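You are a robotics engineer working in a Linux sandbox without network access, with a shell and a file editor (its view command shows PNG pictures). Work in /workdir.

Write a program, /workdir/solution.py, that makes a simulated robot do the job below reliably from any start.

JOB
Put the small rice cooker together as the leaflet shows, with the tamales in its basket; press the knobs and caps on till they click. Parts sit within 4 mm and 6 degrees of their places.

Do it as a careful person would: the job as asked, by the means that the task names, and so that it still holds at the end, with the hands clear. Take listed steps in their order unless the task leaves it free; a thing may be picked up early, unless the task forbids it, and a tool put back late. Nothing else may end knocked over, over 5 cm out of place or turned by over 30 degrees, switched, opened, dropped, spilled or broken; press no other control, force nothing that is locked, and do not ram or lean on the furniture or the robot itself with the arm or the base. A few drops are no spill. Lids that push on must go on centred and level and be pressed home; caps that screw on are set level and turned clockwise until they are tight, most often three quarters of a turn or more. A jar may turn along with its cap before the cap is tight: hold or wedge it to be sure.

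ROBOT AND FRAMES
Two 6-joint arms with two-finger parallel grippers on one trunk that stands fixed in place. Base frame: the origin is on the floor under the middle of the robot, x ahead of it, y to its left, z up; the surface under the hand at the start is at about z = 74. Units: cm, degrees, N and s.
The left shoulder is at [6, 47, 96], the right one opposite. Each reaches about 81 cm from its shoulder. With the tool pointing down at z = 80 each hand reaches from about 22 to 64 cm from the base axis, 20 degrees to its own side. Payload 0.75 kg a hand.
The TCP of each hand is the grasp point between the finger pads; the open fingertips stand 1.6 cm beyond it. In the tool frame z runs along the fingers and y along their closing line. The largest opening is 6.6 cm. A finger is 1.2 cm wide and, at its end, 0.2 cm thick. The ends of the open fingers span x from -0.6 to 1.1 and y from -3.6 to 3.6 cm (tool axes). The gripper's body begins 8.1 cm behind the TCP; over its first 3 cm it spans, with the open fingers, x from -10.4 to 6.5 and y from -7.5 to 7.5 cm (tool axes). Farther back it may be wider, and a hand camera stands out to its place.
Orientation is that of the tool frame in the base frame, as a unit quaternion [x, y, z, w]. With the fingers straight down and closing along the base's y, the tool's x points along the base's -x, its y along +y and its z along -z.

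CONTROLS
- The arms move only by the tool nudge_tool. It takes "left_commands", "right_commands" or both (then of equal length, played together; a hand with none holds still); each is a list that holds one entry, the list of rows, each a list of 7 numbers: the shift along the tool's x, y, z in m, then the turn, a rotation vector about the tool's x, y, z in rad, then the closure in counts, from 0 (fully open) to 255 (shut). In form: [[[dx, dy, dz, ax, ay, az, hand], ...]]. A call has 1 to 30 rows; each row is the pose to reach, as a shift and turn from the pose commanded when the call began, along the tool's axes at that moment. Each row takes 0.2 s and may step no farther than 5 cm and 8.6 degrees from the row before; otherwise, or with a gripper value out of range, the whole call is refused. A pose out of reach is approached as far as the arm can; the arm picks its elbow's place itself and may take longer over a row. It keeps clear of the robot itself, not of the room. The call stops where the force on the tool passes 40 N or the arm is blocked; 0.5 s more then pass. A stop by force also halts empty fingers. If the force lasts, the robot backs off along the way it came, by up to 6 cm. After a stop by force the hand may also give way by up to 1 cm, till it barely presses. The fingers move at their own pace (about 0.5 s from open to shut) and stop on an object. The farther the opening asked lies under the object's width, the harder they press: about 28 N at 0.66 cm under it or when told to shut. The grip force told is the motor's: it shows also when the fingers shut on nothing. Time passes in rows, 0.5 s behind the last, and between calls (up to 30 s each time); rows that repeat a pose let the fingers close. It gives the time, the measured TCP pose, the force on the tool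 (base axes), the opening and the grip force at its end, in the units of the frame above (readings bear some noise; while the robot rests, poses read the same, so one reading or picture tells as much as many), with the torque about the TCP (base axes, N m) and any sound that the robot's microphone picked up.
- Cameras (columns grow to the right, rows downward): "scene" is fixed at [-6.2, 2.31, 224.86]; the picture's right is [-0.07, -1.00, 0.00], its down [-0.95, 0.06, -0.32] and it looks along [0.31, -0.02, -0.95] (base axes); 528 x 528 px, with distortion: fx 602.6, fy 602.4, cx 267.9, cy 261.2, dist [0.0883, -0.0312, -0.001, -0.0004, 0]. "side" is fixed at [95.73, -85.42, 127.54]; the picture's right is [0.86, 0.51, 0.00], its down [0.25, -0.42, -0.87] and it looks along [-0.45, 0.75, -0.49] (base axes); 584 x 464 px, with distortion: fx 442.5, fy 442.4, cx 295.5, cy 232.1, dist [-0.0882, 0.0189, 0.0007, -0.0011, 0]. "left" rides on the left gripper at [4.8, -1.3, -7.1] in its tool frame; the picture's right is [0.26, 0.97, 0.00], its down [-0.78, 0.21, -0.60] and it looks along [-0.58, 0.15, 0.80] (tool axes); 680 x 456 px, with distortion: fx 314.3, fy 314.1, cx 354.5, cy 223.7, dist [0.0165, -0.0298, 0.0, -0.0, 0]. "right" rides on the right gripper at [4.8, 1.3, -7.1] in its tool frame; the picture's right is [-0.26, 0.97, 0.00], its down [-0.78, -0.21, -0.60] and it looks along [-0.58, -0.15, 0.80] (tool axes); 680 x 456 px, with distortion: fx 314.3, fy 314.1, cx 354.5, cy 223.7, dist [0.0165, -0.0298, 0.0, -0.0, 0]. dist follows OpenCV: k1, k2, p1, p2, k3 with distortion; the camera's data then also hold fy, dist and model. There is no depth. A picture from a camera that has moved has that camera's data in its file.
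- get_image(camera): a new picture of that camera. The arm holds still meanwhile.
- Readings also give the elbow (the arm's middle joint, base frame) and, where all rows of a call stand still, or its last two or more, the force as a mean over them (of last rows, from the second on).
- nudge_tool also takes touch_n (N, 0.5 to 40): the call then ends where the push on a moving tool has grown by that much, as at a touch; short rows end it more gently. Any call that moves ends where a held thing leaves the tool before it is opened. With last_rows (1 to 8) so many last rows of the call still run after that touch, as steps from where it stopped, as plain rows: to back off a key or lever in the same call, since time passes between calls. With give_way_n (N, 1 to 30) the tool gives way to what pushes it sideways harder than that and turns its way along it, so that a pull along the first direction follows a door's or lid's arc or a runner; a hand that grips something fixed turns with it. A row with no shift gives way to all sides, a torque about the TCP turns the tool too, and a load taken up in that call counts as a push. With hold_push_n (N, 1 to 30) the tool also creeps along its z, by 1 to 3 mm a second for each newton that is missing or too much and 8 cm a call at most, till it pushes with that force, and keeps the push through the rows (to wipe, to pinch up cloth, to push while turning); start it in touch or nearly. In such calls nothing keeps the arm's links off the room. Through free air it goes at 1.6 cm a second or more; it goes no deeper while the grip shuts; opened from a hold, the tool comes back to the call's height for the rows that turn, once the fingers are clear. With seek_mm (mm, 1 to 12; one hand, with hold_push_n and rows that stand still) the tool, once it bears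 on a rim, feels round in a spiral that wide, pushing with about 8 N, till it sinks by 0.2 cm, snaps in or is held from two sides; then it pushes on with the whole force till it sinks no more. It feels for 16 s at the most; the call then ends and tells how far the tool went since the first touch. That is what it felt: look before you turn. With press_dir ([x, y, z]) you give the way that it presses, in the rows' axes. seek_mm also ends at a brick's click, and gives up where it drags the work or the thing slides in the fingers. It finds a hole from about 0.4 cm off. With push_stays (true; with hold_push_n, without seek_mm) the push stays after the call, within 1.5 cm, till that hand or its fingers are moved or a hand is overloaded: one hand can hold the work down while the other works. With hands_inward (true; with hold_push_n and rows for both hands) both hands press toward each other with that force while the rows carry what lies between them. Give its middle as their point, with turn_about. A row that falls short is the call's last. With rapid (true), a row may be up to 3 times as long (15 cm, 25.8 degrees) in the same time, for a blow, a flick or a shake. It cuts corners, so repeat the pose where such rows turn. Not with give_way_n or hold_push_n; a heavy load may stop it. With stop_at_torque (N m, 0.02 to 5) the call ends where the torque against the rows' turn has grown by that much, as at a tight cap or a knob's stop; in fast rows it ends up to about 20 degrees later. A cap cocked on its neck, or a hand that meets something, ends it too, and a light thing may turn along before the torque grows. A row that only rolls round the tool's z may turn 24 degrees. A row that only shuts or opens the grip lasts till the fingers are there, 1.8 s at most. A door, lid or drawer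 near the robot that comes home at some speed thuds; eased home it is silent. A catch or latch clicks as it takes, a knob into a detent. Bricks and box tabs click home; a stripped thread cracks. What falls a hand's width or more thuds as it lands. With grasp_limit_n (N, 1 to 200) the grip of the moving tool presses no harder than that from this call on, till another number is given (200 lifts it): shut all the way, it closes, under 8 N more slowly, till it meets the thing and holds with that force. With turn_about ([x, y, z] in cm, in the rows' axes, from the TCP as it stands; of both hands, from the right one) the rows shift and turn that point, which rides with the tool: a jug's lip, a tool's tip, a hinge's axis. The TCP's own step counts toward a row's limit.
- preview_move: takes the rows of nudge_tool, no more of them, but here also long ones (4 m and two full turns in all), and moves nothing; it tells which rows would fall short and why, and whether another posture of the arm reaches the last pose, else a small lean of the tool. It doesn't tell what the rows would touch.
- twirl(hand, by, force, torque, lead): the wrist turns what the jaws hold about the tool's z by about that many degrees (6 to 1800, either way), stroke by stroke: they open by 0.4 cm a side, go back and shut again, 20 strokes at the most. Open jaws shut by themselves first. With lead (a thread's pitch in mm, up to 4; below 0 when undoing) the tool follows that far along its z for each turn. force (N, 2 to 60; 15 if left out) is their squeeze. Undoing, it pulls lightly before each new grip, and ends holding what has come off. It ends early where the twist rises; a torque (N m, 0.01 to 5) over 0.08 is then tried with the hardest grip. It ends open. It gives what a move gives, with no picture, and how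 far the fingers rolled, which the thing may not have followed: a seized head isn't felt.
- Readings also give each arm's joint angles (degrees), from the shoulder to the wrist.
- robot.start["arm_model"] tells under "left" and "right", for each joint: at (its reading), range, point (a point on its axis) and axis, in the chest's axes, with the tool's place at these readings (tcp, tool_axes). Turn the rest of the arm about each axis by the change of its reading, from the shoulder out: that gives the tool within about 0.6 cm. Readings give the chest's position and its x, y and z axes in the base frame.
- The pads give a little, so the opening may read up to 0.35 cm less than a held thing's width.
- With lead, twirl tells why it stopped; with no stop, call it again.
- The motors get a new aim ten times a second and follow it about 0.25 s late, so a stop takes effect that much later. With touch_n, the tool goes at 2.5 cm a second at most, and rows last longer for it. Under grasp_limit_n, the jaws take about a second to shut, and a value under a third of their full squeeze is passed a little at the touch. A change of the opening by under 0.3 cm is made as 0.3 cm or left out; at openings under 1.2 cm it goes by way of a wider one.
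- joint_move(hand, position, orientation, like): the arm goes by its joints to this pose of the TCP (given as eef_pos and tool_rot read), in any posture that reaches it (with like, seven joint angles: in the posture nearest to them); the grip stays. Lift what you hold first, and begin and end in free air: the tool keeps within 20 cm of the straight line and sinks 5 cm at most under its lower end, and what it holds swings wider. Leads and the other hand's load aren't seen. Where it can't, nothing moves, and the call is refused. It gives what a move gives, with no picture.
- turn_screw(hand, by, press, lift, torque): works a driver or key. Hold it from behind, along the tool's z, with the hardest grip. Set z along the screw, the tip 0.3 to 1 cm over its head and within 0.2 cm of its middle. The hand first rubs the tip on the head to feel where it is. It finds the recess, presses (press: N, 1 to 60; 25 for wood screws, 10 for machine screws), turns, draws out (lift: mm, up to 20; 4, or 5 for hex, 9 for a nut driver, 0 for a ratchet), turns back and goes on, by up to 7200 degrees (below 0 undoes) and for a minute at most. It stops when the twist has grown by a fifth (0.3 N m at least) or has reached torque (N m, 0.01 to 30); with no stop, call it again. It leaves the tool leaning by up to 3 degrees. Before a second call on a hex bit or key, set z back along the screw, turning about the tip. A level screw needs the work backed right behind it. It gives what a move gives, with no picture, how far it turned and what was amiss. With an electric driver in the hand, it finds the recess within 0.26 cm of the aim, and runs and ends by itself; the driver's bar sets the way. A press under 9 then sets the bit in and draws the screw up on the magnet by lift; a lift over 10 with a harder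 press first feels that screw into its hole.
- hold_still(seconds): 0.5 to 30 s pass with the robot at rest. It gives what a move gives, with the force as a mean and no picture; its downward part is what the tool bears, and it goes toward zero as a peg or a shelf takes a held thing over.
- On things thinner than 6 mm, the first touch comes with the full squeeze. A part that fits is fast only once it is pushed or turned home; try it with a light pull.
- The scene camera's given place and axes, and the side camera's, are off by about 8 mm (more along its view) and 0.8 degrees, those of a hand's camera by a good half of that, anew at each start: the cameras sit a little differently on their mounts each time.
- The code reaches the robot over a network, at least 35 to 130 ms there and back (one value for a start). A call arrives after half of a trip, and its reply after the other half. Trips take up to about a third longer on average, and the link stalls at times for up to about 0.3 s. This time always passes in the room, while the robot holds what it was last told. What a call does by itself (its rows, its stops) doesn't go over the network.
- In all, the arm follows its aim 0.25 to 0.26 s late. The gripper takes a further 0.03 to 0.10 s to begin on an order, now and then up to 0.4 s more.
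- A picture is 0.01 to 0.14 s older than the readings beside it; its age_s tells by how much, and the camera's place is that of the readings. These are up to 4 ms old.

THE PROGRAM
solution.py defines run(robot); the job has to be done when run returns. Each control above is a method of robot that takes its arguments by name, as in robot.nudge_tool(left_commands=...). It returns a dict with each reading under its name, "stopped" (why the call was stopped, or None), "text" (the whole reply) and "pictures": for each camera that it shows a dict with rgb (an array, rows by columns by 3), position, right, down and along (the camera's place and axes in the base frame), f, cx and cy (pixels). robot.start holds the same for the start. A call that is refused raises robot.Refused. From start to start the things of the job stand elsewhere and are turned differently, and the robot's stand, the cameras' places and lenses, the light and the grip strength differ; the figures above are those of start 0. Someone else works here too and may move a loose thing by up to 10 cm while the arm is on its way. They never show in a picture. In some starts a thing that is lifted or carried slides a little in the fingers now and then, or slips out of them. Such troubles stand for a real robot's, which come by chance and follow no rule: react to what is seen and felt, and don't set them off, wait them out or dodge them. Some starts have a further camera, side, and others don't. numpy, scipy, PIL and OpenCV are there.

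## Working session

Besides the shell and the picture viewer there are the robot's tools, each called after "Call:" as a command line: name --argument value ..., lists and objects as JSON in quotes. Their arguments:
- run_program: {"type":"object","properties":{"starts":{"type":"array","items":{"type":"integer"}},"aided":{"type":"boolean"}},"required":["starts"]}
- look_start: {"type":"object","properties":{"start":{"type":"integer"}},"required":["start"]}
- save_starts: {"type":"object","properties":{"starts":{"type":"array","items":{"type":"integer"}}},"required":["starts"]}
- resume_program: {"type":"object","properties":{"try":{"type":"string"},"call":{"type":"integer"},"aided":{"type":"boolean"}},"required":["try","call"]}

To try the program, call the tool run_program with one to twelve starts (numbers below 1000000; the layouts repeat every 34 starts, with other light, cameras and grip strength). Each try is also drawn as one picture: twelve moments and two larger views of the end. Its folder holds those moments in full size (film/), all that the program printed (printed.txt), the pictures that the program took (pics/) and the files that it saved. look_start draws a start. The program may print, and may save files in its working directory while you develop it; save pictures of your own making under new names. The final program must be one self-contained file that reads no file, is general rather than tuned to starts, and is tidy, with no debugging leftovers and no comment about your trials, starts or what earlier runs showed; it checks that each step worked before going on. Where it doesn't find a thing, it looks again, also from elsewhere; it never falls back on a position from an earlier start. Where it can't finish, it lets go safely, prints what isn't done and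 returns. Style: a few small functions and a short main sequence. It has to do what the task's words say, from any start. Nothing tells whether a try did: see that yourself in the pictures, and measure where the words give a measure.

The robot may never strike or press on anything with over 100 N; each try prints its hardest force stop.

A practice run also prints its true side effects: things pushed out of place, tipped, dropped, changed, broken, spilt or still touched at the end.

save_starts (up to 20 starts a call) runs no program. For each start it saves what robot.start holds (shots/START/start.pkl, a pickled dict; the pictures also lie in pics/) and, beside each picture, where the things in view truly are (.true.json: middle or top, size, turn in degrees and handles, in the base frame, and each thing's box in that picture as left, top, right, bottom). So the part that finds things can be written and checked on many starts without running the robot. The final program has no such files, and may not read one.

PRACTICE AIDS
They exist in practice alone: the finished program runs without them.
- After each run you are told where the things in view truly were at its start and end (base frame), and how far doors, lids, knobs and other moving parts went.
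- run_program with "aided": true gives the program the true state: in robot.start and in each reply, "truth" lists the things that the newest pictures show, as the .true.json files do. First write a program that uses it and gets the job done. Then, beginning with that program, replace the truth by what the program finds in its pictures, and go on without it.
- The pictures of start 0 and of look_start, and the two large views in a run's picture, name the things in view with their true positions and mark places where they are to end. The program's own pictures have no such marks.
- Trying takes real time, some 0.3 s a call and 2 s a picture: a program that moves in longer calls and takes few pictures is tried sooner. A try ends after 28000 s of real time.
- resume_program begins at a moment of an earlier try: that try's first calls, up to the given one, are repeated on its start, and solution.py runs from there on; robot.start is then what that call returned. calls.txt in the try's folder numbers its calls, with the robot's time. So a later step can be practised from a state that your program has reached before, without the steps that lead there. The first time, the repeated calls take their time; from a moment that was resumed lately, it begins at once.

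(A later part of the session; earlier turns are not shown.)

Call:
run_program --starts '[39,53,57,52,55,43]' --aided true

```text
start 39: the program ran to its end; ended at 436 s after 273 calls; force stops 0; side effects: none; picture: runs/014_start39/film.png
truly, at the start (base frame, cm): small cooker body middle [46.8, -1.7, 79.7], turned -92.0 degrees; small inner pot middle [56.6, 20.9, 79.1], turned -92.0 degrees; steamer basket middle [56.6, -26.4, 76.9], turned -84.0 degrees; tamale middle [29.5, 18.1, 75.1], turned -90.0 degrees; tamale middle [38.3, 28.1, 75.5], turned 126.0 degrees; tamale middle [44.4, 17.9, 75.5], turned -92.0 degrees; inner lid middle [39.9, -48.0, 77.0], turned -163.0 degrees; outer lid middle [41.9, 42.8, 76.4], turned -95.0 degrees; float valve middle [55.6, 49.3, 75.3], turned -33.0 degrees; drip cup middle [29.0, -31.6, 76.4], turned 38.0 degrees; paddle holder middle [66.3, -12.2, 77.0], turned 171.0 degrees; rice paddle middle [39.8, -29.9, 82.9], turned 126.0 degrees; lid knob middle [63.6, 32.2, 75.5], turned -158.0 degrees; vent cap middle [71.5, -40.0, 74.8], turned -16.0 degrees; timer knob middle [31.0, 1.1, 74.9], turned -84.0 degrees; button cap middle [60.2, 54.2, 74.8], turned -151.0 degrees
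truly, at the end (base frame, cm): small cooker body middle [46.8, -1.7, 79.7], turned -92.0 degrees; small inner pot middle [49.3, -1.9, 82.7], turned -161.0 degrees; steamer basket middle [49.2, -1.9, 89.1], turned -91.0 degrees; tamale middle [45.1, -1.8, 89.0], turned -91.0 degrees; tamale middle [49.1, -1.9, 89.0], turned -90.0 degrees; tamale middle [53.2, -2.2, 89.0], turned -89.0 degrees; inner lid middle [39.9, -48.0, 77.0], turned -163.0 degrees; outer lid middle [41.9, 42.8, 76.4], turned -95.0 degrees; float valve middle [55.6, 49.3, 75.3], turned -33.0 degrees; drip cup middle [29.0, -31.6, 76.4], turned 38.0 degrees; paddle holder middle [66.3, -12.2, 77.0], turned 171.0 degrees; rice paddle middle [39.8, -29.9, 82.9], turned 126.0 degrees; lid knob middle [63.6, 32.2, 75.5], turned -158.0 degrees; vent cap middle [71.5, -40.0, 74.8], turned -16.0 degrees; timer knob middle [36.6, 1.1, 78.9], turned -164.0 degrees; button cap middle [36.5, -4.1, 78.8], turned 137.0 degrees

start 53: the program ran to its end; ended at 418 s after 266 calls; force stops 0; side effects: none; picture: runs/014_start53/film.png
truly, at the start (base frame, cm): small cooker body middle [47.7, -0.7, 79.7], turned -88.0 degrees; small inner pot middle [54.8, 23.6, 79.1], turned -87.0 degrees; steamer basket middle [62.7, -24.8, 76.9], turned 169.0 degrees; tamale middle [29.7, 19.2, 75.4], turned 95.0 degrees; tamale middle [37.8, 19.3, 75.5], turned -87.0 degrees; tamale middle [42.9, 19.5, 75.5], turned -87.0 degrees; inner lid middle [39.2, -42.4, 77.0], turned 86.0 degrees; outer lid middle [38.8, 36.3, 76.4], turned -87.0 degrees; float valve middle [60.1, 44.9, 75.7], turned -56.0 degrees; drip cup middle [34.4, -23.4, 76.8], turned 2.0 degrees; paddle holder middle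 [30.5, -3.6, 77.0], turned -12.0 degrees; rice paddle middle [55.5, -44.1, 82.9], turned 41.0 degrees; lid knob middle [51.8, 35.6, 75.5], turned 152.0 degrees; vent cap middle [53.7, -53.8, 74.8], turned -57.0 degrees; timer knob middle [31.0, -12.4, 74.9], turned 30.0 degrees; button cap middle [65.0, 41.9, 74.8], turned -160.0 degrees
truly, at the end (base frame, cm): small cooker body middle [47.7, -0.7, 79.7], turned -88.0 degrees; small inner pot middle [50.5, -0.7, 82.7], turned -172.0 degrees; steamer basket middle [50.5, -0.8, 89.1], turned -88.0 degrees; tamale middle [29.7, 19.2, 75.4], turned 95.0 degrees; tamale middle [54.5, -0.9, 89.0], turned -89.0 degrees; tamale middle [46.0, -1.3, 89.0], turned -88.0 degrees; inner lid middle [39.2, -42.4, 77.0], turned 86.0 degrees; outer lid middle [38.8, 36.3, 76.4], turned -87.0 degrees; float valve middle [60.1, 44.9, 75.7], turned -56.0 degrees; drip cup middle [34.4, -23.4, 76.8], turned 2.0 degrees; paddle holder middle [30.5, -3.6, 77.0], turned -12.0 degrees; rice paddle middle [55.5, -44.1, 82.9], turned 41.0 degrees; lid knob middle [51.8, 35.6, 75.5], turned 152.0 degrees; vent cap middle [53.7, -53.8, 74.8], turned -57.0 degrees; timer knob middle [37.4, 1.3, 78.9], turned -56.0 degrees; button cap middle [37.6, -3.9, 78.8], turned 122.0 degrees

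start 57: the program ran to its end; ended at 321 s after 202 calls; force stops 0; side effects: none; picture: runs/014_start57/film.png
truly, at the start (base frame, cm): small cooker body middle [47.5, -1.4, 79.7], turned -88.0 degrees; small inner pot middle [54.9, 22.5, 79.1], turned -89.0 degrees; steamer basket middle [72.0, -27.4, 76.7], turned 1.0 degrees; tamale middle [28.8, 6.4, 75.1], turned -86.0 degrees; tamale middle [37.8, 18.7, 75.5], turned -89.0 degrees; tamale middle [42.9, 18.8, 75.5], turned -89.0 degrees; inner lid middle [41.0, -40.0, 77.0], turned -95.0 degrees; outer lid middle [39.2, 35.6, 76.4], turned -89.0 degrees; float valve middle [60.8, 52.3, 75.3], turned -149.0 degrees; drip cup middle [44.6, -18.2, 76.8], turned 12.0 degrees; paddle holder middle [54.4, -45.2, 77.4], turned -59.0 degrees; rice paddle middle [57.1, -35.9, 82.9], turned -179.0 degrees; lid knob middle [60.8, 36.3, 75.5], turned -120.0 degrees; vent cap middle [63.8, -49.8, 75.2], turned 25.0 degrees; timer knob middle [28.1, -28.4, 74.9], turned -71.0 degrees; button cap middle [54.9, 42.0, 75.2], turned -46.0 degrees
truly, at the end (base frame, cm): small cooker body middle [47.4, -1.4, 79.7], turned -88.0 degrees; small inner pot middle [50.1, -1.6, 82.7], turned -178.0 degrees; steamer basket middle [50.1, -1.6, 89.1], turned 92.0 degrees; tamale middle [53.8, -1.3, 89.0], turned -89.0 degrees; tamale middle [37.8, 18.7, 75.5], turned -89.0 degrees; tamale middle [45.6, -1.4, 89.0], turned -88.0 degrees; inner lid middle [41.0, -40.0, 77.0], turned -95.0 degrees; outer lid middle [39.2, 35.6, 76.4], turned -89.0 degrees; float valve middle [60.8, 52.3, 75.3], turned -149.0 degrees; drip cup middle [44.6, -18.2, 76.8], turned 12.0 degrees; paddle holder middle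 [54.4, -45.2, 77.4], turned -59.0 degrees; rice paddle middle [57.1, -35.9, 82.9], turned -179.0 degrees; lid knob middle [60.8, 36.3, 75.5], turned -120.0 degrees; vent cap middle [63.8, -49.8, 75.2], turned 25.0 degrees; timer knob middle [37.2, 0.7, 78.9], turned -160.0 degrees; button cap middle [37.3, -4.5, 78.8], turned -133.0 degrees

start 52: the program ran to its end; ended at 359 s after 235 calls; force stops 0; side effects: none; picture: runs/014_start52/film.png
truly, at the start (base frame, cm): small cooker body middle [47.4, 8.1, 79.7], turned -90.0 degrees; small inner pot middle [55.4, 32.0, 79.1], turned -90.0 degrees; steamer basket middle [56.9, -18.5, 76.9], turned -172.0 degrees; tamale middle [30.2, 22.2, 75.4], turned -122.0 degrees; tamale middle [32.2, 31.1, 75.5], turned 164.0 degrees; tamale middle [43.2, 30.2, 75.5], turned -91.0 degrees; inner lid middle [37.6, -29.7, 77.0], turned -90.0 degrees; outer lid middle [40.0, 45.4, 76.4], turned -90.0 degrees; float valve middle [66.4, 47.8, 75.3], turned -164.0 degrees; drip cup middle [33.7, -11.7, 76.8], turned 60.0 degrees; paddle holder middle [41.2, -8.8, 77.4], turned 77.0 degrees; rice paddle middle [71.9, -40.3, 82.5], turned 51.0 degrees; lid knob middle [59.6, 55.6, 75.4], turned 128.0 degrees; vent cap middle [76.3, -33.1, 74.8], turned 117.0 degrees; timer knob middle [31.3, 14.0, 74.9], turned -160.0 degrees; button cap middle [28.0, 42.0, 74.8], turned 1.0 degrees
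truly, at the end (base frame, cm): small cooker body middle [47.4, 8.1, 79.7], turned -90.0 degrees; small inner pot middle [50.2, 7.8, 82.7], turned 178.0 degrees; steamer basket middle [50.2, 7.8, 89.1], turned -92.0 degrees; tamale middle [53.9, 7.4, 89.0], turned -91.0 degrees; tamale middle [32.2, 31.1, 75.5], turned 164.0 degrees; tamale middle [45.8, 7.6, 89.0], turned -92.0 degrees; inner lid middle [37.6, -29.7, 77.0], turned -90.0 degrees; outer lid middle [40.0, 45.4, 76.4], turned -90.0 degrees; float valve middle [66.4, 47.8, 75.3], turned -164.0 degrees; drip cup middle [33.7, -11.7, 76.8], turned 60.0 degrees; paddle holder middle [41.2, -8.8, 77.4], turned 77.0 degrees; rice paddle middle [71.9, -40.3, 82.5], turned 51.0 degrees; lid knob middle [59.6, 55.6, 75.4], turned 128.0 degrees; vent cap middle [76.3, -33.1, 74.8], turned 117.0 degrees; timer knob middle [37.2, 10.5, 78.9], turned 111.0 degrees; button cap middle [37.2, 5.3, 78.8], turned 112.0 degrees

start 55: the program ran to its end; ended at 464 s after 300 calls; force stops 0; side effects: none; picture: runs/014_start55/film.png
truly, at the start (base frame, cm): small cooker body middle [47.0, -0.8, 79.7], turned -91.0 degrees; small inner pot middle [55.9, 22.2, 79.1], turned -91.0 degrees; steamer basket middle [56.0, -28.0, 76.9], turned -91.0 degrees; tamale middle [33.5, 19.3, 75.5], turned -91.0 degrees; tamale middle [38.6, 19.2, 75.5], turned -91.0 degrees; tamale middle [43.7, 19.0, 75.5], turned -91.0 degrees; inner lid middle [40.2, -41.3, 77.0], turned -91.0 degrees; outer lid middle [37.6, 45.4, 76.3], turned -141.0 degrees; float valve middle [54.5, 48.0, 75.3], turned -13.0 degrees; drip cup middle [30.9, -26.5, 76.7], turned 127.0 degrees; paddle holder middle [53.1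, -43.0, 77.4], turned 112.0 degrees; rice paddle middle [41.6, -27.8, 82.9], turned 29.0 degrees; lid knob middle [56.9, 54.3, 75.1], turned -75.0 degrees; vent cap middle [64.8, -49.8, 75.1], turned 83.0 degrees; timer knob middle [30.1, 1.9, 74.9], turned -162.0 degrees; button cap middle [41.1, 28.0, 75.2], turned -10.0 degrees
truly, at the end (base frame, cm): small cooker body middle [46.9, -0.7, 79.7], turned -91.0 degrees; small inner pot middle [49.4, -1.0, 82.7], turned 178.0 degrees; steamer basket middle [49.4, -1.2, 89.1], turned -93.0 degrees; tamale middle [49.1, -1.5, 89.0], turned -93.0 degrees; tamale middle [53.3, -1.2, 89.0], turned -92.0 degrees; tamale middle [45.0, -1.3, 89.0], turned -91.0 degrees; inner lid middle [56.3, -27.9, 77.0], turned -92.0 degrees; outer lid middle [37.6, 45.4, 76.3], turned -141.0 degrees; float valve middle [54.5, 48.0, 75.3], turned -13.0 degrees; drip cup middle [30.9, -26.5, 76.7], turned 127.0 degrees; paddle holder middle [53.1, -43.0, 77.4], turned 112.0 degrees; rice paddle middle [41.7, -27.8, 82.9], turned 29.0 degrees; lid knob middle [56.9, 54.3, 75.1], turned -75.0 degrees; vent cap middle [64.8, -49.8, 75.1], turned 82.0 degrees; timer knob middle [36.8, 1.9, 78.9], turned 109.0 degrees; button cap middle [36.7, -3.3, 78.8], turned -102.0 degrees

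start 43: the program ran to its end; ended at 333 s after 220 calls; force stops 0; side effects: none; picture: runs/014_start43/film.png
truly, at the start (base frame, cm): small cooker body middle [48.7, -0.4, 79.7], turned -88.0 degrees; small inner pot middle [54.4, 23.7, 79.1], turned -87.0 degrees; steamer basket middle [56.4, -25.2, 76.9], turned -88.0 degrees; tamale middle [31.2, 0.1, 75.1], turned -59.0 degrees; tamale middle [37.4, 19.4, 75.5], turned -87.0 degrees; tamale middle [42.5, 19.6, 75.5], turned -87.0 degrees; inner lid middle [46.3, -47.8, 77.0], turned -136.0 degrees; outer lid middle [38.4, 36.3, 76.4], turned -87.0 degrees; float valve middle [54.6, 45.0, 75.7], turned -26.0 degrees; drip cup middle [31.8, -9.1, 76.4], turned -85.0 degrees; paddle holder middle [42.1, -17.3, 77.4], turned -94.0 degrees; rice paddle middle [68.2, -54.8, 82.5], turned -58.0 degrees; lid knob middle [60.8, 43.3, 75.5], turned 27.0 degrees; vent cap middle [28.8, -32.9, 74.8], turned -153.0 degrees; timer knob middle [34.2, -25.7, 75.3], turned -100.0 degrees; button cap middle [56.1, 35.7, 75.2], turned -85.0 degrees
truly, at the end (base frame, cm): small cooker body middle [48.7, -0.4, 79.7], turned -88.0 degrees; small inner pot middle [51.4, -0.3, 82.7], turned -173.0 degrees; steamer basket middle [51.4, -0.4, 89.1], turned -89.0 degrees; tamale middle [31.2, 0.1, 75.1], turned -59.0 degrees; tamale middle [46.9, -0.9, 89.0], turned -89.0 degrees; tamale middle [55.3, -0.2, 89.0], turned -88.0 degrees; inner lid middle [46.3, -47.8, 77.0], turned -136.0 degrees; outer lid middle [38.4, 36.3, 76.4], turned -87.0 degrees; float valve middle [54.6, 45.0, 75.7], turned -26.0 degrees; drip cup middle [31.8, -9.1, 76.4], turned -85.0 degrees; paddle holder middle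 [42.1, -17.3, 77.4], turned -94.0 degrees; rice paddle middle [68.2, -54.8, 82.5], turned -58.0 degrees; lid knob middle [60.8, 43.3, 75.5], turned 27.0 degrees; vent cap middle [28.8, -32.9, 74.8], turned -153.0 degrees; timer knob middle [38.4, 1.7, 78.9], turned 173.0 degrees; button cap middle [38.6, -3.5, 78.8], turned -72.0 degrees
```

```bash
cd /workdir; for s in 39 53 57 52 55 43; do echo == $s; grep -v '^$' runs/014_start$s/printed.txt | tail -22 | cut -c1-220; done; cat /tmp/p3_all.txt
```

```text
== 39
[257] inspect tamale 0.64  | err [-0.01  0.19 -0.14] T0 dy-1
[257] checkpoint 257 t=422
[257] TROUBLE no arm can take the tamale to its place
[261] inspect tamale 0.65  | err [ 0.05  0.14 -0.15] T0 dy-0
[261] checkpoint 261 t=425
[261] TROUBLE no arm can take the tamale to its place
[265] inspect tamale 0.66  | err [ 0.04  0.13 -0.15] T0 dy-0
[265] checkpoint 265 t=429
[265] TROUBLE no arm can take the tamale to its place
[269] inspect tamale 0.67  | err [ 0.06  0.14 -0.13] T0 dy-0
[269] checkpoint 269 t=432
[269] TROUBLE no arm can take the tamale to its place
[273] inspect tamale 0.66  | err [ 0.07  0.11 -0.13] T0 dy-1
[273] checkpoint 273 t=436
[273] TROUBLE no arm can take the tamale to its place
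Traceback (most recent call last):
  File "solution.py", line 1769, in run
    assemble(cell)
    ~~~~~~~~^^^^^^
  File "solution.py", line 1679, in assemble
    raise Trouble(f"the {steps[0].name} could not be put in its place")
<run_path>.Trouble: the tamale could not be put in its place
== 53
[235] checkpoint 235 t=364
[235] TROUBLE no arm can take the tamale to its place
[241] inspect tamale 0.65  | err [-0.1   0.19 -0.14] T0 dy-2
[241] checkpoint 241 t=372
[241] plan tamale left 4.1 True  tilt 30.0 lean 0.0 0.4 2.2
[245] pick tamale 0.29  | err [-0.15 -0.01 -0.1 ] T20 dy1
[245] TROUBLE the tamale is not where it was
[251] search tamale 2 0.34
[255] search tamale 4 0.34
[266] search tamale 8 0.41
[266] checkpoint 266 t=418
Traceback (most recent call last):
  File "solution.py", line 1769, in run
    assemble(cell)
    ~~~~~~~~^^^^^^
  File "solution.py", line 1681, in assemble
    recover(cell) if troubled else advance(cell, steps[0])
                                   ~~~~~~~^^^^^^^^^^^^^^^^
  File "solution.py", line 1657, in advance
    note("plan", step.name, move.arm.name, round(move.cost, 2), move.final, "engaged" * engaged, "tilt", angle(move.grasp[:3, 2], -EZ).round(), "lean", angle(variant[:3, 2], EZ).round(), variant[2, 3].round(1), move.gras
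                                                                            ~~~~~~~~~~^~~~~~~~~
TypeError: can't multiply sequence by non-int of type 'numpy.bool'
== 57
[193] held tamale 0.68  | err [ 0.17  0.33 -0.32] T7 dy-0 hand [-0.09  0.02  0.16] [ 0.6 -2.9 -0.1]
[193] over tamale 0.00  off [0.05 0.09 2.06] t6.9 y0.6 | err [ 0.2   0.36 -0.26] T7 dy-0 z3.2 hand [-0.09  0.02  0.16] [ 0.6 -2.9 -0.1]
[196] down tamale 0.00  off [-0.01  0.04 -0.1 ] t6.9 y0.7 hand [-0.09  0.02  0.16] [ 0.6 -2.9 -0.1]
[198] cooker 0.68 0.6
[198] held tamale 0.59  | err [ 0.19  0.42 -0.26] T6 dy-0 hand [-0.15  0.02  0.15] [ 0.5 -3.2 -0.2]
[198] over tamale 0.00  off [ 0.02  0.07 -0.08] t6.8 y1.7 | err [ 0.21  0.44 -0.19] T6 dy-0 z1.1 hand [-0.15  0.02  0.15] [ 0.5 -3.2 -0.2]
[202] cooker 0.67 0.57
[202] placed tamale 0.48  off [-0.04 -0.08 -0.06] t1.0 y4.6 | err [ 0.22  0.16 -0.16] T0 dy3 z1.2
[202] placed tamale 0.56  off [-0.15 -0.14 -0.03] t0.3 y1.5 | err [ 0.12  0.38 -0.12] T0 dy1 z1.2
[202] final tamale 0.73  off [-0.07 -0.09 -0.01] t0.3 y4.4 | err [ 0.2   0.15 -0.11] T0 dy3 z1.2
[202] checkpoint 202 t=321
Traceback (most recent call last):
  File "solution.py", line 1769, in run
    assemble(cell)
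    ~~~~~~~~^^^^^^
  File "solution.py", line 1681, in assemble
    recover(cell) if troubled else advance(cell, steps[0])
                                   ~~~~~~~^^^^^^^^^^^^^^^^
  File "solution.py", line 1657, in advance
    note("plan", step.name, move.arm.name, round(move.cost, 2), move.final, "engaged" * engaged, "tilt", angle(move.grasp[:3, 2], -EZ).round(), "lean", angle(variant[:3, 2], EZ).round(), variant[2, 3].round(1), move.gras
                                                                            ~~~~~~~~~~^~~~~~~~~
TypeError: can't multiply sequence by non-int of type 'numpy.bool'
== 52
[227] cooker 0.62 0.54
[227] held tamale 0.67  | err [-0.46  0.1  -0.27] T2 dy-0 hand [-0.02  0.01  0.13] [-0.1 -0.8  1. ]
[227] over tamale 0.00  off [ 0.23 -0.25 -0.03] t0.5 y2.5 | err [-0.37  0.1  -0.24] T2 dy-0 z1.2 hand [-0.02  0.01  0.13] [-0.1 -0.8  1. ]
[231] cooker 0.62 0.56
[231] held tamale 0.69  | err [-0.39  0.13 -0.33] T2 dy0 hand [-0.03  0.01  0.13] [-0.2 -1.4  1. ]
[231] over tamale 0.00  off [ 0.17  0.02 -0.09] t0.4 y2.3 | err [-0.32  0.17 -0.3 ] T2 dy0 z1.2 hand [-0.03  0.01  0.13] [-0.2 -1.4  1. ]
[235] cooker 0.64 0.55
[235] placed tamale 0.64  off [ 0.41  0.02 -0.18] t0.9 y2.5 | err [-0.12  0.15 -0.28] T0 dy0 z1.2
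[235] placed tamale 0.54  off [-0.02 -0.3  -0.09] t0.5 y0.7 | err [-0.13  0.23 -0.19] T0 dy-3 z1.2
[235] final tamale 1.05  off [ 0.43  0.   -0.03] t0.5 y2.4 | err [-0.06  0.14 -0.13] T0 dy0 z1.2
[235] checkpoint 235 t=359
Traceback (most recent call last):
  File "solution.py", line 1769, in run
    assemble(cell)
    ~~~~~~~~^^^^^^
  File "solution.py", line 1681, in assemble
    recover(cell) if troubled else advance(cell, steps[0])
                                   ~~~~~~~^^^^^^^^^^^^^^^^
  File "solution.py", line 1657, in advance
    note("plan", step.name, move.arm.name, round(move.cost, 2), move.final, "engaged" * engaged, "tilt", angle(move.grasp[:3, 2], -EZ).round(), "lean", angle(variant[:3, 2], EZ).round(), variant[2, 3].round(1), move.gras
                                                                            ~~~~~~~~~~^~~~~~~~~
TypeError: can't multiply sequence by non-int of type 'numpy.bool'
== 55
[274] over inner lid 0.00  off [-0.03  0.01  3.36] t0.9 y0.0 | err [-0.17 -0.1   0.34] T0 z7.2 hand [-0.    0.01  0.02] [ 0.1  0.2 -0.1]
[277] cooker 0.53 0.57
[277] held inner lid 0.51  | err [-0.1   0.07  0.13] T0 hand [0.01 0.02 0.05] [ 0.2  0.8 -0.1]
[277] over inner lid 0.00  off [ 0.07 -0.04  2.11] t0.5 y0.0 | err [-0.12  0.08  0.29] T0 z6.1 hand [0.01 0.02 0.05] [ 0.2  0.8 -0.1]
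[280] peck [0.02 0.04 0.25] of 0.6999999999999857 F 1.2 [-6.3, -5.8, 2.1]
[283] down inner lid 0.00  off [-0.08  0.12  0.23] t0.3 y0.0 hand [0.01 0.02 0.05] [ 0.2  0.8 -0.1]
[285] cooker 0.26 0.43
[285] TROUBLE the body is not where it was
[291] held inner lid 0.50  | err [-0.1   0.29  0.11] T1 hand [-0.    0.02  0.03] [ 0.  -0.3  0. ]
[300] inspect body 0.63  | err [0. 0. 0.] T0 dy0
[300] checkpoint 300 t=464
Traceback (most recent call last):
  File "solution.py", line 1769, in run
    assemble(cell)
    ~~~~~~~~^^^^^^
  File "solution.py", line 1681, in assemble
    recover(cell) if troubled else advance(cell, steps[0])
                                   ~~~~~~~^^^^^^^^^^^^^^^^
  File "solution.py", line 1657, in advance
    note("plan", step.name, move.arm.name, round(move.cost, 2), move.final, "engaged" * engaged, "tilt", angle(move.grasp[:3, 2], -EZ).round(), "lean", angle(variant[:3, 2], EZ).round(), variant[2, 3].round(1), move.gras
                                                                            ~~~~~~~~~~^~~~~~~~~
TypeError: can't multiply sequence by non-int of type 'numpy.bool'
== 43
[210] cooker 0.63 0.59
[210] held tamale 0.52  | err [-0.31  0.44 -0.  ] T6 dy1 hand [-0.11 -0.09 -0.02] [0.1 2.2 0.1]
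[210] over tamale 0.00  off [0.01 0.02 0.31] t7.3 y0.5 | err [-0.25  0.42  0.09] T6 dy1 z1.2 hand [-0.11 -0.09 -0.02] [0.1 2.2 0.1]
[214] cooker 0.63 0.51
[214] placed tamale 0.62  off [ 0.17  0.04 -0.  ] t0.3 y1.2 | err [-0.12  0.31 -0.11] T0 dy0 z1.2
[214] placed tamale 0.48  off [-0.25  0.08 -0.02] t0.3 y0.0 | err [-0.25  0.4  -0.11] T0 dy1 z1.2
[214] final tamale 0.60  off [0.18 0.03 0.  ] t0.3 y1.4 | err [-0.08  0.3  -0.1 ] T0 dy0 z1.2
[214] checkpoint 214 t=325
[214] TROUBLE no arm can take the tamale to its place
[220] inspect tamale 0.64  | err [ 0.04  0.27 -0.21] T0 dy2
[220] checkpoint 220 t=333
Traceback (most recent call last):
  File "solution.py", line 1769, in run
    assemble(cell)
    ~~~~~~~~^^^^^^
  File "solution.py", line 1681, in assemble
    recover(cell) if troubled else advance(cell, steps[0])
                                   ~~~~~~~^^^^^^^^^^^^^^^^
  File "solution.py", line 1651, in advance
    move, lift, engaged, part = min(options, key=lambda option: option[0].cost)
                                ~~~^^^^^^^^^^^^^^^^^^^^^^^^^^^^^^^^^^^^^^^^^^^^
ValueError: min() iterable argument is empty
2 [38.  5.] bup:L2.7> tae:L2.6 26s
3 [56.  3.] tae:L4.3 tae:L3.2 tae:L4.7 17s
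4 [60.  4.] tae:L9.5 tae:L8.5 (no arm can take the tamale to its place) FAIL 10s
6 [48.  4.] (no arm can take the timer knob to its place) FAIL 5s
7 [45. -1.] bup:L2.1> tae:L3.2 tae:L3.5 (no arm can take the float valve to its place) FAIL 62s
10 [50.  1.] tae:L4.2 tae:L2.8 tae:L4.4 23s
12 [56.  2.] tae:L5.1 tae:L3.5 tae:L5.4 drp:R2.0> 23s
13 [56.  1.] tae:L5.2 tae:L4.4 tae:L5.5 20s
14 [50. -2.] tae:L4.1 tae:L3.1 tae:L7.3> tae:R3.6 (no arm can take the paddle to its place) FAIL 53s
15 [48. -4.] tae:R3.1 tae:L4.4 pae:R7.5> pae:R3.1 22s
16 [57.  3.] tae:L4.3 tae:L3.3 tae:L4.7 37s
17 [48.  9.] (no arm can take the timer knob to its place) FAIL 8s
20 [49. -2.] (no arm can take the button cap to its place) FAIL 151s
22 [56. -1.] tae:L5.3 tae:L5.8 tae:L7.9 17s
24 [56.  5.] tae:L4.1 tae:L3.1 tae:L4.4 17s
25 [50. -3.] tae:L4.2 tae:L3.2 tae:L7.2> tae:R3.5 fle:L6.3> 46s
26 [50. -3.] tae:R3.2 tae:L3.1 tae:L4.3 pae:R2.7 25s
27 [55.  3.] tae:L4.2 tae:L6.3 drp:R2.0> (no arm can take the paddle to its place) FAIL 56s
28 [51. -2.] tae:R3.1 tae:R2.8 tae:L4.7 (no arm can take the vent cap to its place) FAIL 133s
29 [51. -4.] tae:R3.1 tae:L4.2 tae:R4.6 25s
30 [50. -4.] tae:L4.1 tae:L3.2 tae:L4.4 28s
31 [51. -3.] tae:R4.3 tae:L5.0 tae:L7.1> tae:R3.4 35s
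32 [51. -1.] tae:R3.7 tae:L3.4 tae:L4.7 pae:R8.8> pae:R3.6 32s
33 [51. -1.] tae:L4.1 tae:R2.9 tae:L4.2 26s
```

```bash
cd /workdir; cat dev/lg.sh; grep -v '^$' runs/014_start57/printed.txt | sed -n '/plan basket/,$p' | cut -c1-200; ls runs/014_start57/*.jpg
```

```text
#!/bin/bash
# lg.sh run from to
grep -v '^$' runs/$1/printed.txt | awk -v a=$2 -v b=$3 '{n=substr($1,2,length($1)-2)+0; if(n>=a&&n<=b)print}' | sed -E 's/ +/ /g; s/\[ /[/g; s/ \]/]/g' | cut -c1-${4:-170}
[116] plan basket right 0.05 True  tilt 35.0 lean 0.0 0.0 -4.4
[120] pick basket 0.53  | err [-0.05  0.19 -0.06] T2 dy0
[122] pick basket 0.49  | err [-0.06  0.19 -0.06] T2 dy1
[123] grip 0.29 30.2 [0.04 0.08 0.11]
[125] held basket 0.48  | err [ 0.13 -0.03  0.04] T2 dy-2 hand [-0.02  0.05 -0.1 ] [ 0.   1.3 -1. ]
[130] cooker 0.75 0.63
[130] held basket 0.65  | err [-0.02 -0.02 -0.08] T1 dy-1 hand [-0.01  0.05 -0.09] [-0.2  0.6 -0.9]
[130] over basket 0.00  off [-0.02  0.04  3.29] t0.7 y0.2 | err [0.03 0.04 0.02] T1 dy-1 z11.7 hand [-0.01  0.05 -0.09] [-0.2  0.6 -0.9]
[133] cooker 0.68 0.53
[133] held basket 0.60  | err [-0.11 -0.15 -0.04] T0 dy1 hand [ 0.    0.06 -0.06] [-1.3  0.1 -1.9]
[133] over basket 0.00  off [ 0.02 -0.23  1.83] t0.7 y1.6 | err [-0.06 -0.11  0.06] T0 dy1 z10.4 hand [ 0.    0.06 -0.06] [-1.3  0.1 -1.9]
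[136] peck [-0.07  0.06  0.03] of 0.6 F 1.8 [1.5, 1.9, 3.1]
[136] down basket 0.00  off [-0.08 -0.1   0.01] t0.4 y0.0 hand [ 0.    0.06 -0.06] [-1.3  0.1 -1.9]
[138] cooker 0.55 0.12
[138] held basket 0.54  | err [-0.1  -0.14 -0.06] T0 dy1 hand [ 0.02  0.07 -0.03] [-1.6  0.  -2.4]
[138] over basket 0.00  off [-0.11 -0.11  0.  ] t0.6 y0.6 | err [-0.07 -0.11  0.03] T0 dy1 z8.6 hand [ 0.02  0.07 -0.03] [-1.6  0.  -2.4]
[144] cooker 0.67 0.18
[144] placed basket 0.68  off [-0.07 -0.11 -0.1 ] t0.6 y0.0 | err [-0.03 -0.11 -0.07] T0 dy-0 z8.6
[144] final basket 0.38  off [-0.02 -0.1  -0.03] t0.1 y0.2 | err [ 0.   -0.11  0.  ] T0 dy-0 z8.6
[144] checkpoint 144 t=234
[144] plan tamale right 3.21 True  tilt 35.0 lean 7.0 0.1 -0.3
[149] pick tamale 0.42  | err [-0.07  0.25  0.02] T0 dy4
[151] pick tamale 0.46  | err [-0.09  0.23  0.01] T0 dy4
[152] grip 2.7 3.9 [0.01 0.13 0.09]
[154] held tamale 0.53  | err [-0.07  0.29 -0.12] T0 dy-0 hand [-0.04 -0.01  0.01] [0.3 0.3 0.3]
[159] cooker 0.71 0.68
[159] held tamale 0.66  | err [ 0.12 -0.04 -0.17] T7 dy0 hand [-0.04 -0.   -0.03] [0.3 0.2 0.2]
[159] over tamale 0.00  off [ 0.31 -0.25  2.82] t6.6 y0.4 | err [ 0.1   0.05 -0.08] T7 dy0 z3.8 hand [-0.04 -0.   -0.03] [0.3 0.2 0.2]
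[162] cooker 0.7 0.62
[162] held tamale 0.66  | err [ 0.23  0.18 -0.16] T8 dy-0 hand [-0.03 -0.   -0.  ] [0.2 0.3 0.1]
[162] over tamale 0.00  off [-0.11  0.18  1.93] t7.3 y1.7 | err [ 0.21  0.26 -0.07] T8 dy-0 z2.9 hand [-0.03 -0.   -0.  ] [0.2 0.3 0.1]
[164] down tamale 0.00  off [-0.02  0.09  0.15] t6.9 y0.9 hand [-0.03 -0.   -0.  ] [0.2 0.3 0.1]
[166] cooker 0.67 0.61
[166] held tamale 0.59  | err [ 0.19  0.38 -0.21] T7 dy0 hand [-0.07 -0.01  0.11] [ 0.4 -0.2  0.1]
[166] over tamale 0.00  off [-0.11  0.29  0.08] t7.2 y1.5 | err [ 0.17  0.48 -0.12] T7 dy0 z1.1 hand [-0.07 -0.01  0.11] [ 0.4 -0.2  0.1]
[170] cooker 0.71 0.6
[170] held tamale 0.48  | err [ 0.2   0.53 -0.22] T7 dy0 hand [-0.12 -0.01  0.16] [ 0.5 -0.5  0.1]
[170] over tamale 0.00  off [-0.09  0.13  0.07] t7.1 y0.1 | err [ 0.17  0.62 -0.13] T7 dy0 z1.1 hand [-0.12 -0.01  0.16] [ 0.5 -0.5  0.1]
[174] cooker 0.72 0.57
[174] placed tamale 0.67  off [-0.17 -0.1  -0.04] t1.0 y1.2 | err [ 0.13  0.42 -0.13] T0 dy1 z1.2
[174] final tamale 0.48  off [-0.16 -0.12 -0.02] t0.3 y1.3 | err [ 0.15  0.41 -0.11] T0 dy1 z1.2
[174] checkpoint 174 t=281
[174] plan tamale left 3.07 True  tilt 35.0 lean 7.0 0.1 0.3
[178] pick tamale 0.50  | err [0.28 0.66 0.05] T0 dy-0
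[180] pick tamale 0.59  | err [0.27 0.67 0.02] T0 dy-0
[181] grip 2.68 4.5 [ 0.1  -0.15  0.02]
[183] held tamale 0.61  | err [ 0.25  0.69 -0.04] T0 dy0 hand [-0.08  0.    0.04] [ 0.  -1.2  0.1]
[190] cooker 0.66 0.67
[190] held tamale 0.64  | err [ 0.11  0.3  -0.21] T8 dy0 hand [-0.08  0.01  0.11] [ 0.5 -2.3 -0.1]
[190] over tamale 0.00  off [ 0.07 -0.25  2.88] t7.6 y0.6 | err [ 0.11  0.34 -0.14] T8 dy0 z3.9 hand [-0.08  0.01  0.11] [ 0.5 -2.3 -0.1]
[193] cooker 0.66 0.63
[193] held tamale 0.68  | err [ 0.17  0.33 -0.32] T7 dy-0 hand [-0.09  0.02  0.16] [ 0.6 -2.9 -0.1]
[193] over tamale 0.00  off [0.05 0.09 2.06] t6.9 y0.6 | err [ 0.2   0.36 -0.26] T7 dy-0 z3.2 hand [-0.09  0.02  0.16] [ 0.6 -2.9 -0.1]
[196] down tamale 0.00  off [-0.01  0.04 -0.1 ] t6.9 y0.7 hand [-0.09  0.02  0.16] [ 0.6 -2.9 -0.1]
[198] cooker 0.68 0.6
[198] held tamale 0.59  | err [ 0.19  0.42 -0.26] T6 dy-0 hand [-0.15  0.02  0.15] [ 0.5 -3.2 -0.2]
[198] over tamale 0.00  off [ 0.02  0.07 -0.08] t6.8 y1.7 | err [ 0.21  0.44 -0.19] T6 dy-0 z1.1 hand [-0.15  0.02  0.15] [ 0.5 -3.2 -0.2]
[202] cooker 0.67 0.57
[202] placed tamale 0.48  off [-0.04 -0.08 -0.06] t1.0 y4.6 | err [ 0.22  0.16 -0.16] T0 dy3 z1.2
[202] placed tamale 0.56  off [-0.15 -0.14 -0.03] t0.3 y1.5 | err [ 0.12  0.38 -0.12] T0 dy1 z1.2
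[202] final tamale 0.73  off [-0.07 -0.09 -0.01] t0.3 y4.4 | err [ 0.2   0.15 -0.11] T0 dy3 z1.2
[202] checkpoint 202 t=321
Traceback (most recent call last):
  File "solution.py", line 1769, in run
    assemble(cell)
    ~~~~~~~~^^^^^^
  File "solution.py", line 1681, in assemble
    recover(cell) if troubled else advance(cell, steps[0])
                                   ~~~~~~~^^^^^^^^^^^^^^^^
  File "solution.py", line 1657, in advance
    note("plan", step.name, move.arm.name, round(move.cost, 2), move.final, "engaged" * engaged, "tilt", angle(move.grasp[:3, 2], -EZ).round(), "lean", angle(variant[:3, 2], EZ).round(), variant[2, 3]
                                                                            ~~~~~~~~~~^~~~~~~~~
TypeError: can't multiply sequence by non-int of type 'numpy.bool'
runs/014_start57/d040_pick.jpg
runs/014_start57/d042_pick.jpg
runs/014_start57/d045_held.jpg
runs/014_start57/d048_held.jpg
runs/014_start57/d048_over.jpg
runs/014_start57/d050_held.jpg
runs/014_start57/d050_over.jpg
runs/014_start57/d062_placed.jpg
runs/014_start57/d066_pick.jpg
runs/014_start57/d068_pick.jpg
runs/014_start57/d071_held.jpg
runs/014_start57/d075_held.jpg
runs/014_start57/d075_over.jpg
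runs/014_start57/d077_held.jpg
runs/014_start57/d077_over.jpg
runs/014_start57/d085_placed.jpg
runs/014_start57/d089_pick.jpg
runs/014_start57/d092_pick.jpg
runs/014_start57/d095_held.jpg
runs/014_start57/d101_held.jpg
runs/014_start57/d101_over.jpg
runs/014_start57/d104_held.jpg
runs/014_start57/d104_over.jpg
runs/014_start57/d110_held.jpg
runs/014_start57/d110_over.jpg
runs/014_start57/d116_placed.jpg
runs/014_start57/d120_pick.jpg
runs/014_start57/d122_pick.jpg
runs/014_start57/d125_held.jpg
runs/014_start57/d130_held.jpg
runs/014_start57/d130_over.jpg
runs/014_start57/d133_held.jpg
runs/014_start57/d133_over.jpg
runs/014_start57/d138_held.jpg
runs/014_start57/d138_over.jpg
runs/014_start57/d144_placed.jpg
runs/014_start57/d149_pick.jpg
runs/014_start57/d151_pick.jpg
runs/014_start57/d154_held.jpg
runs/014_start57/d159_held.jpg
runs/014_start57/d159_over.jpg
runs/014_start57/d162_held.jpg
runs/014_start57/d162_over.jpg
runs/014_start57/d166_held.jpg
runs/014_start57/d166_over.jpg
runs/014_start57/d170_held.jpg
runs/014_start57/d170_over.jpg
runs/014_start57/d174_placed.jpg
runs/014_start57/d178_pick.jpg
runs/014_start57/d180_pick.jpg
runs/014_start57/d183_held.jpg
runs/014_start57/d190_held.jpg
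runs/014_start57/d190_over.jpg
runs/014_start57/d193_held.jpg
runs/014_start57/d193_over.jpg
runs/014_start57/d198_held.jpg
runs/014_start57/d198_over.jpg
runs/014_start57/d202_placed.jpg
```

```bash
cd /workdir; python - <<'E'
import cv2,numpy as np
a=[cv2.imread('runs/014_start57/'+f) for f in ('d170_over.jpg','d174_placed.jpg','d202_placed.jpg')]
cv2.imwrite('v/a.png',np.vstack(a))
E
```

```text
(no output)
```

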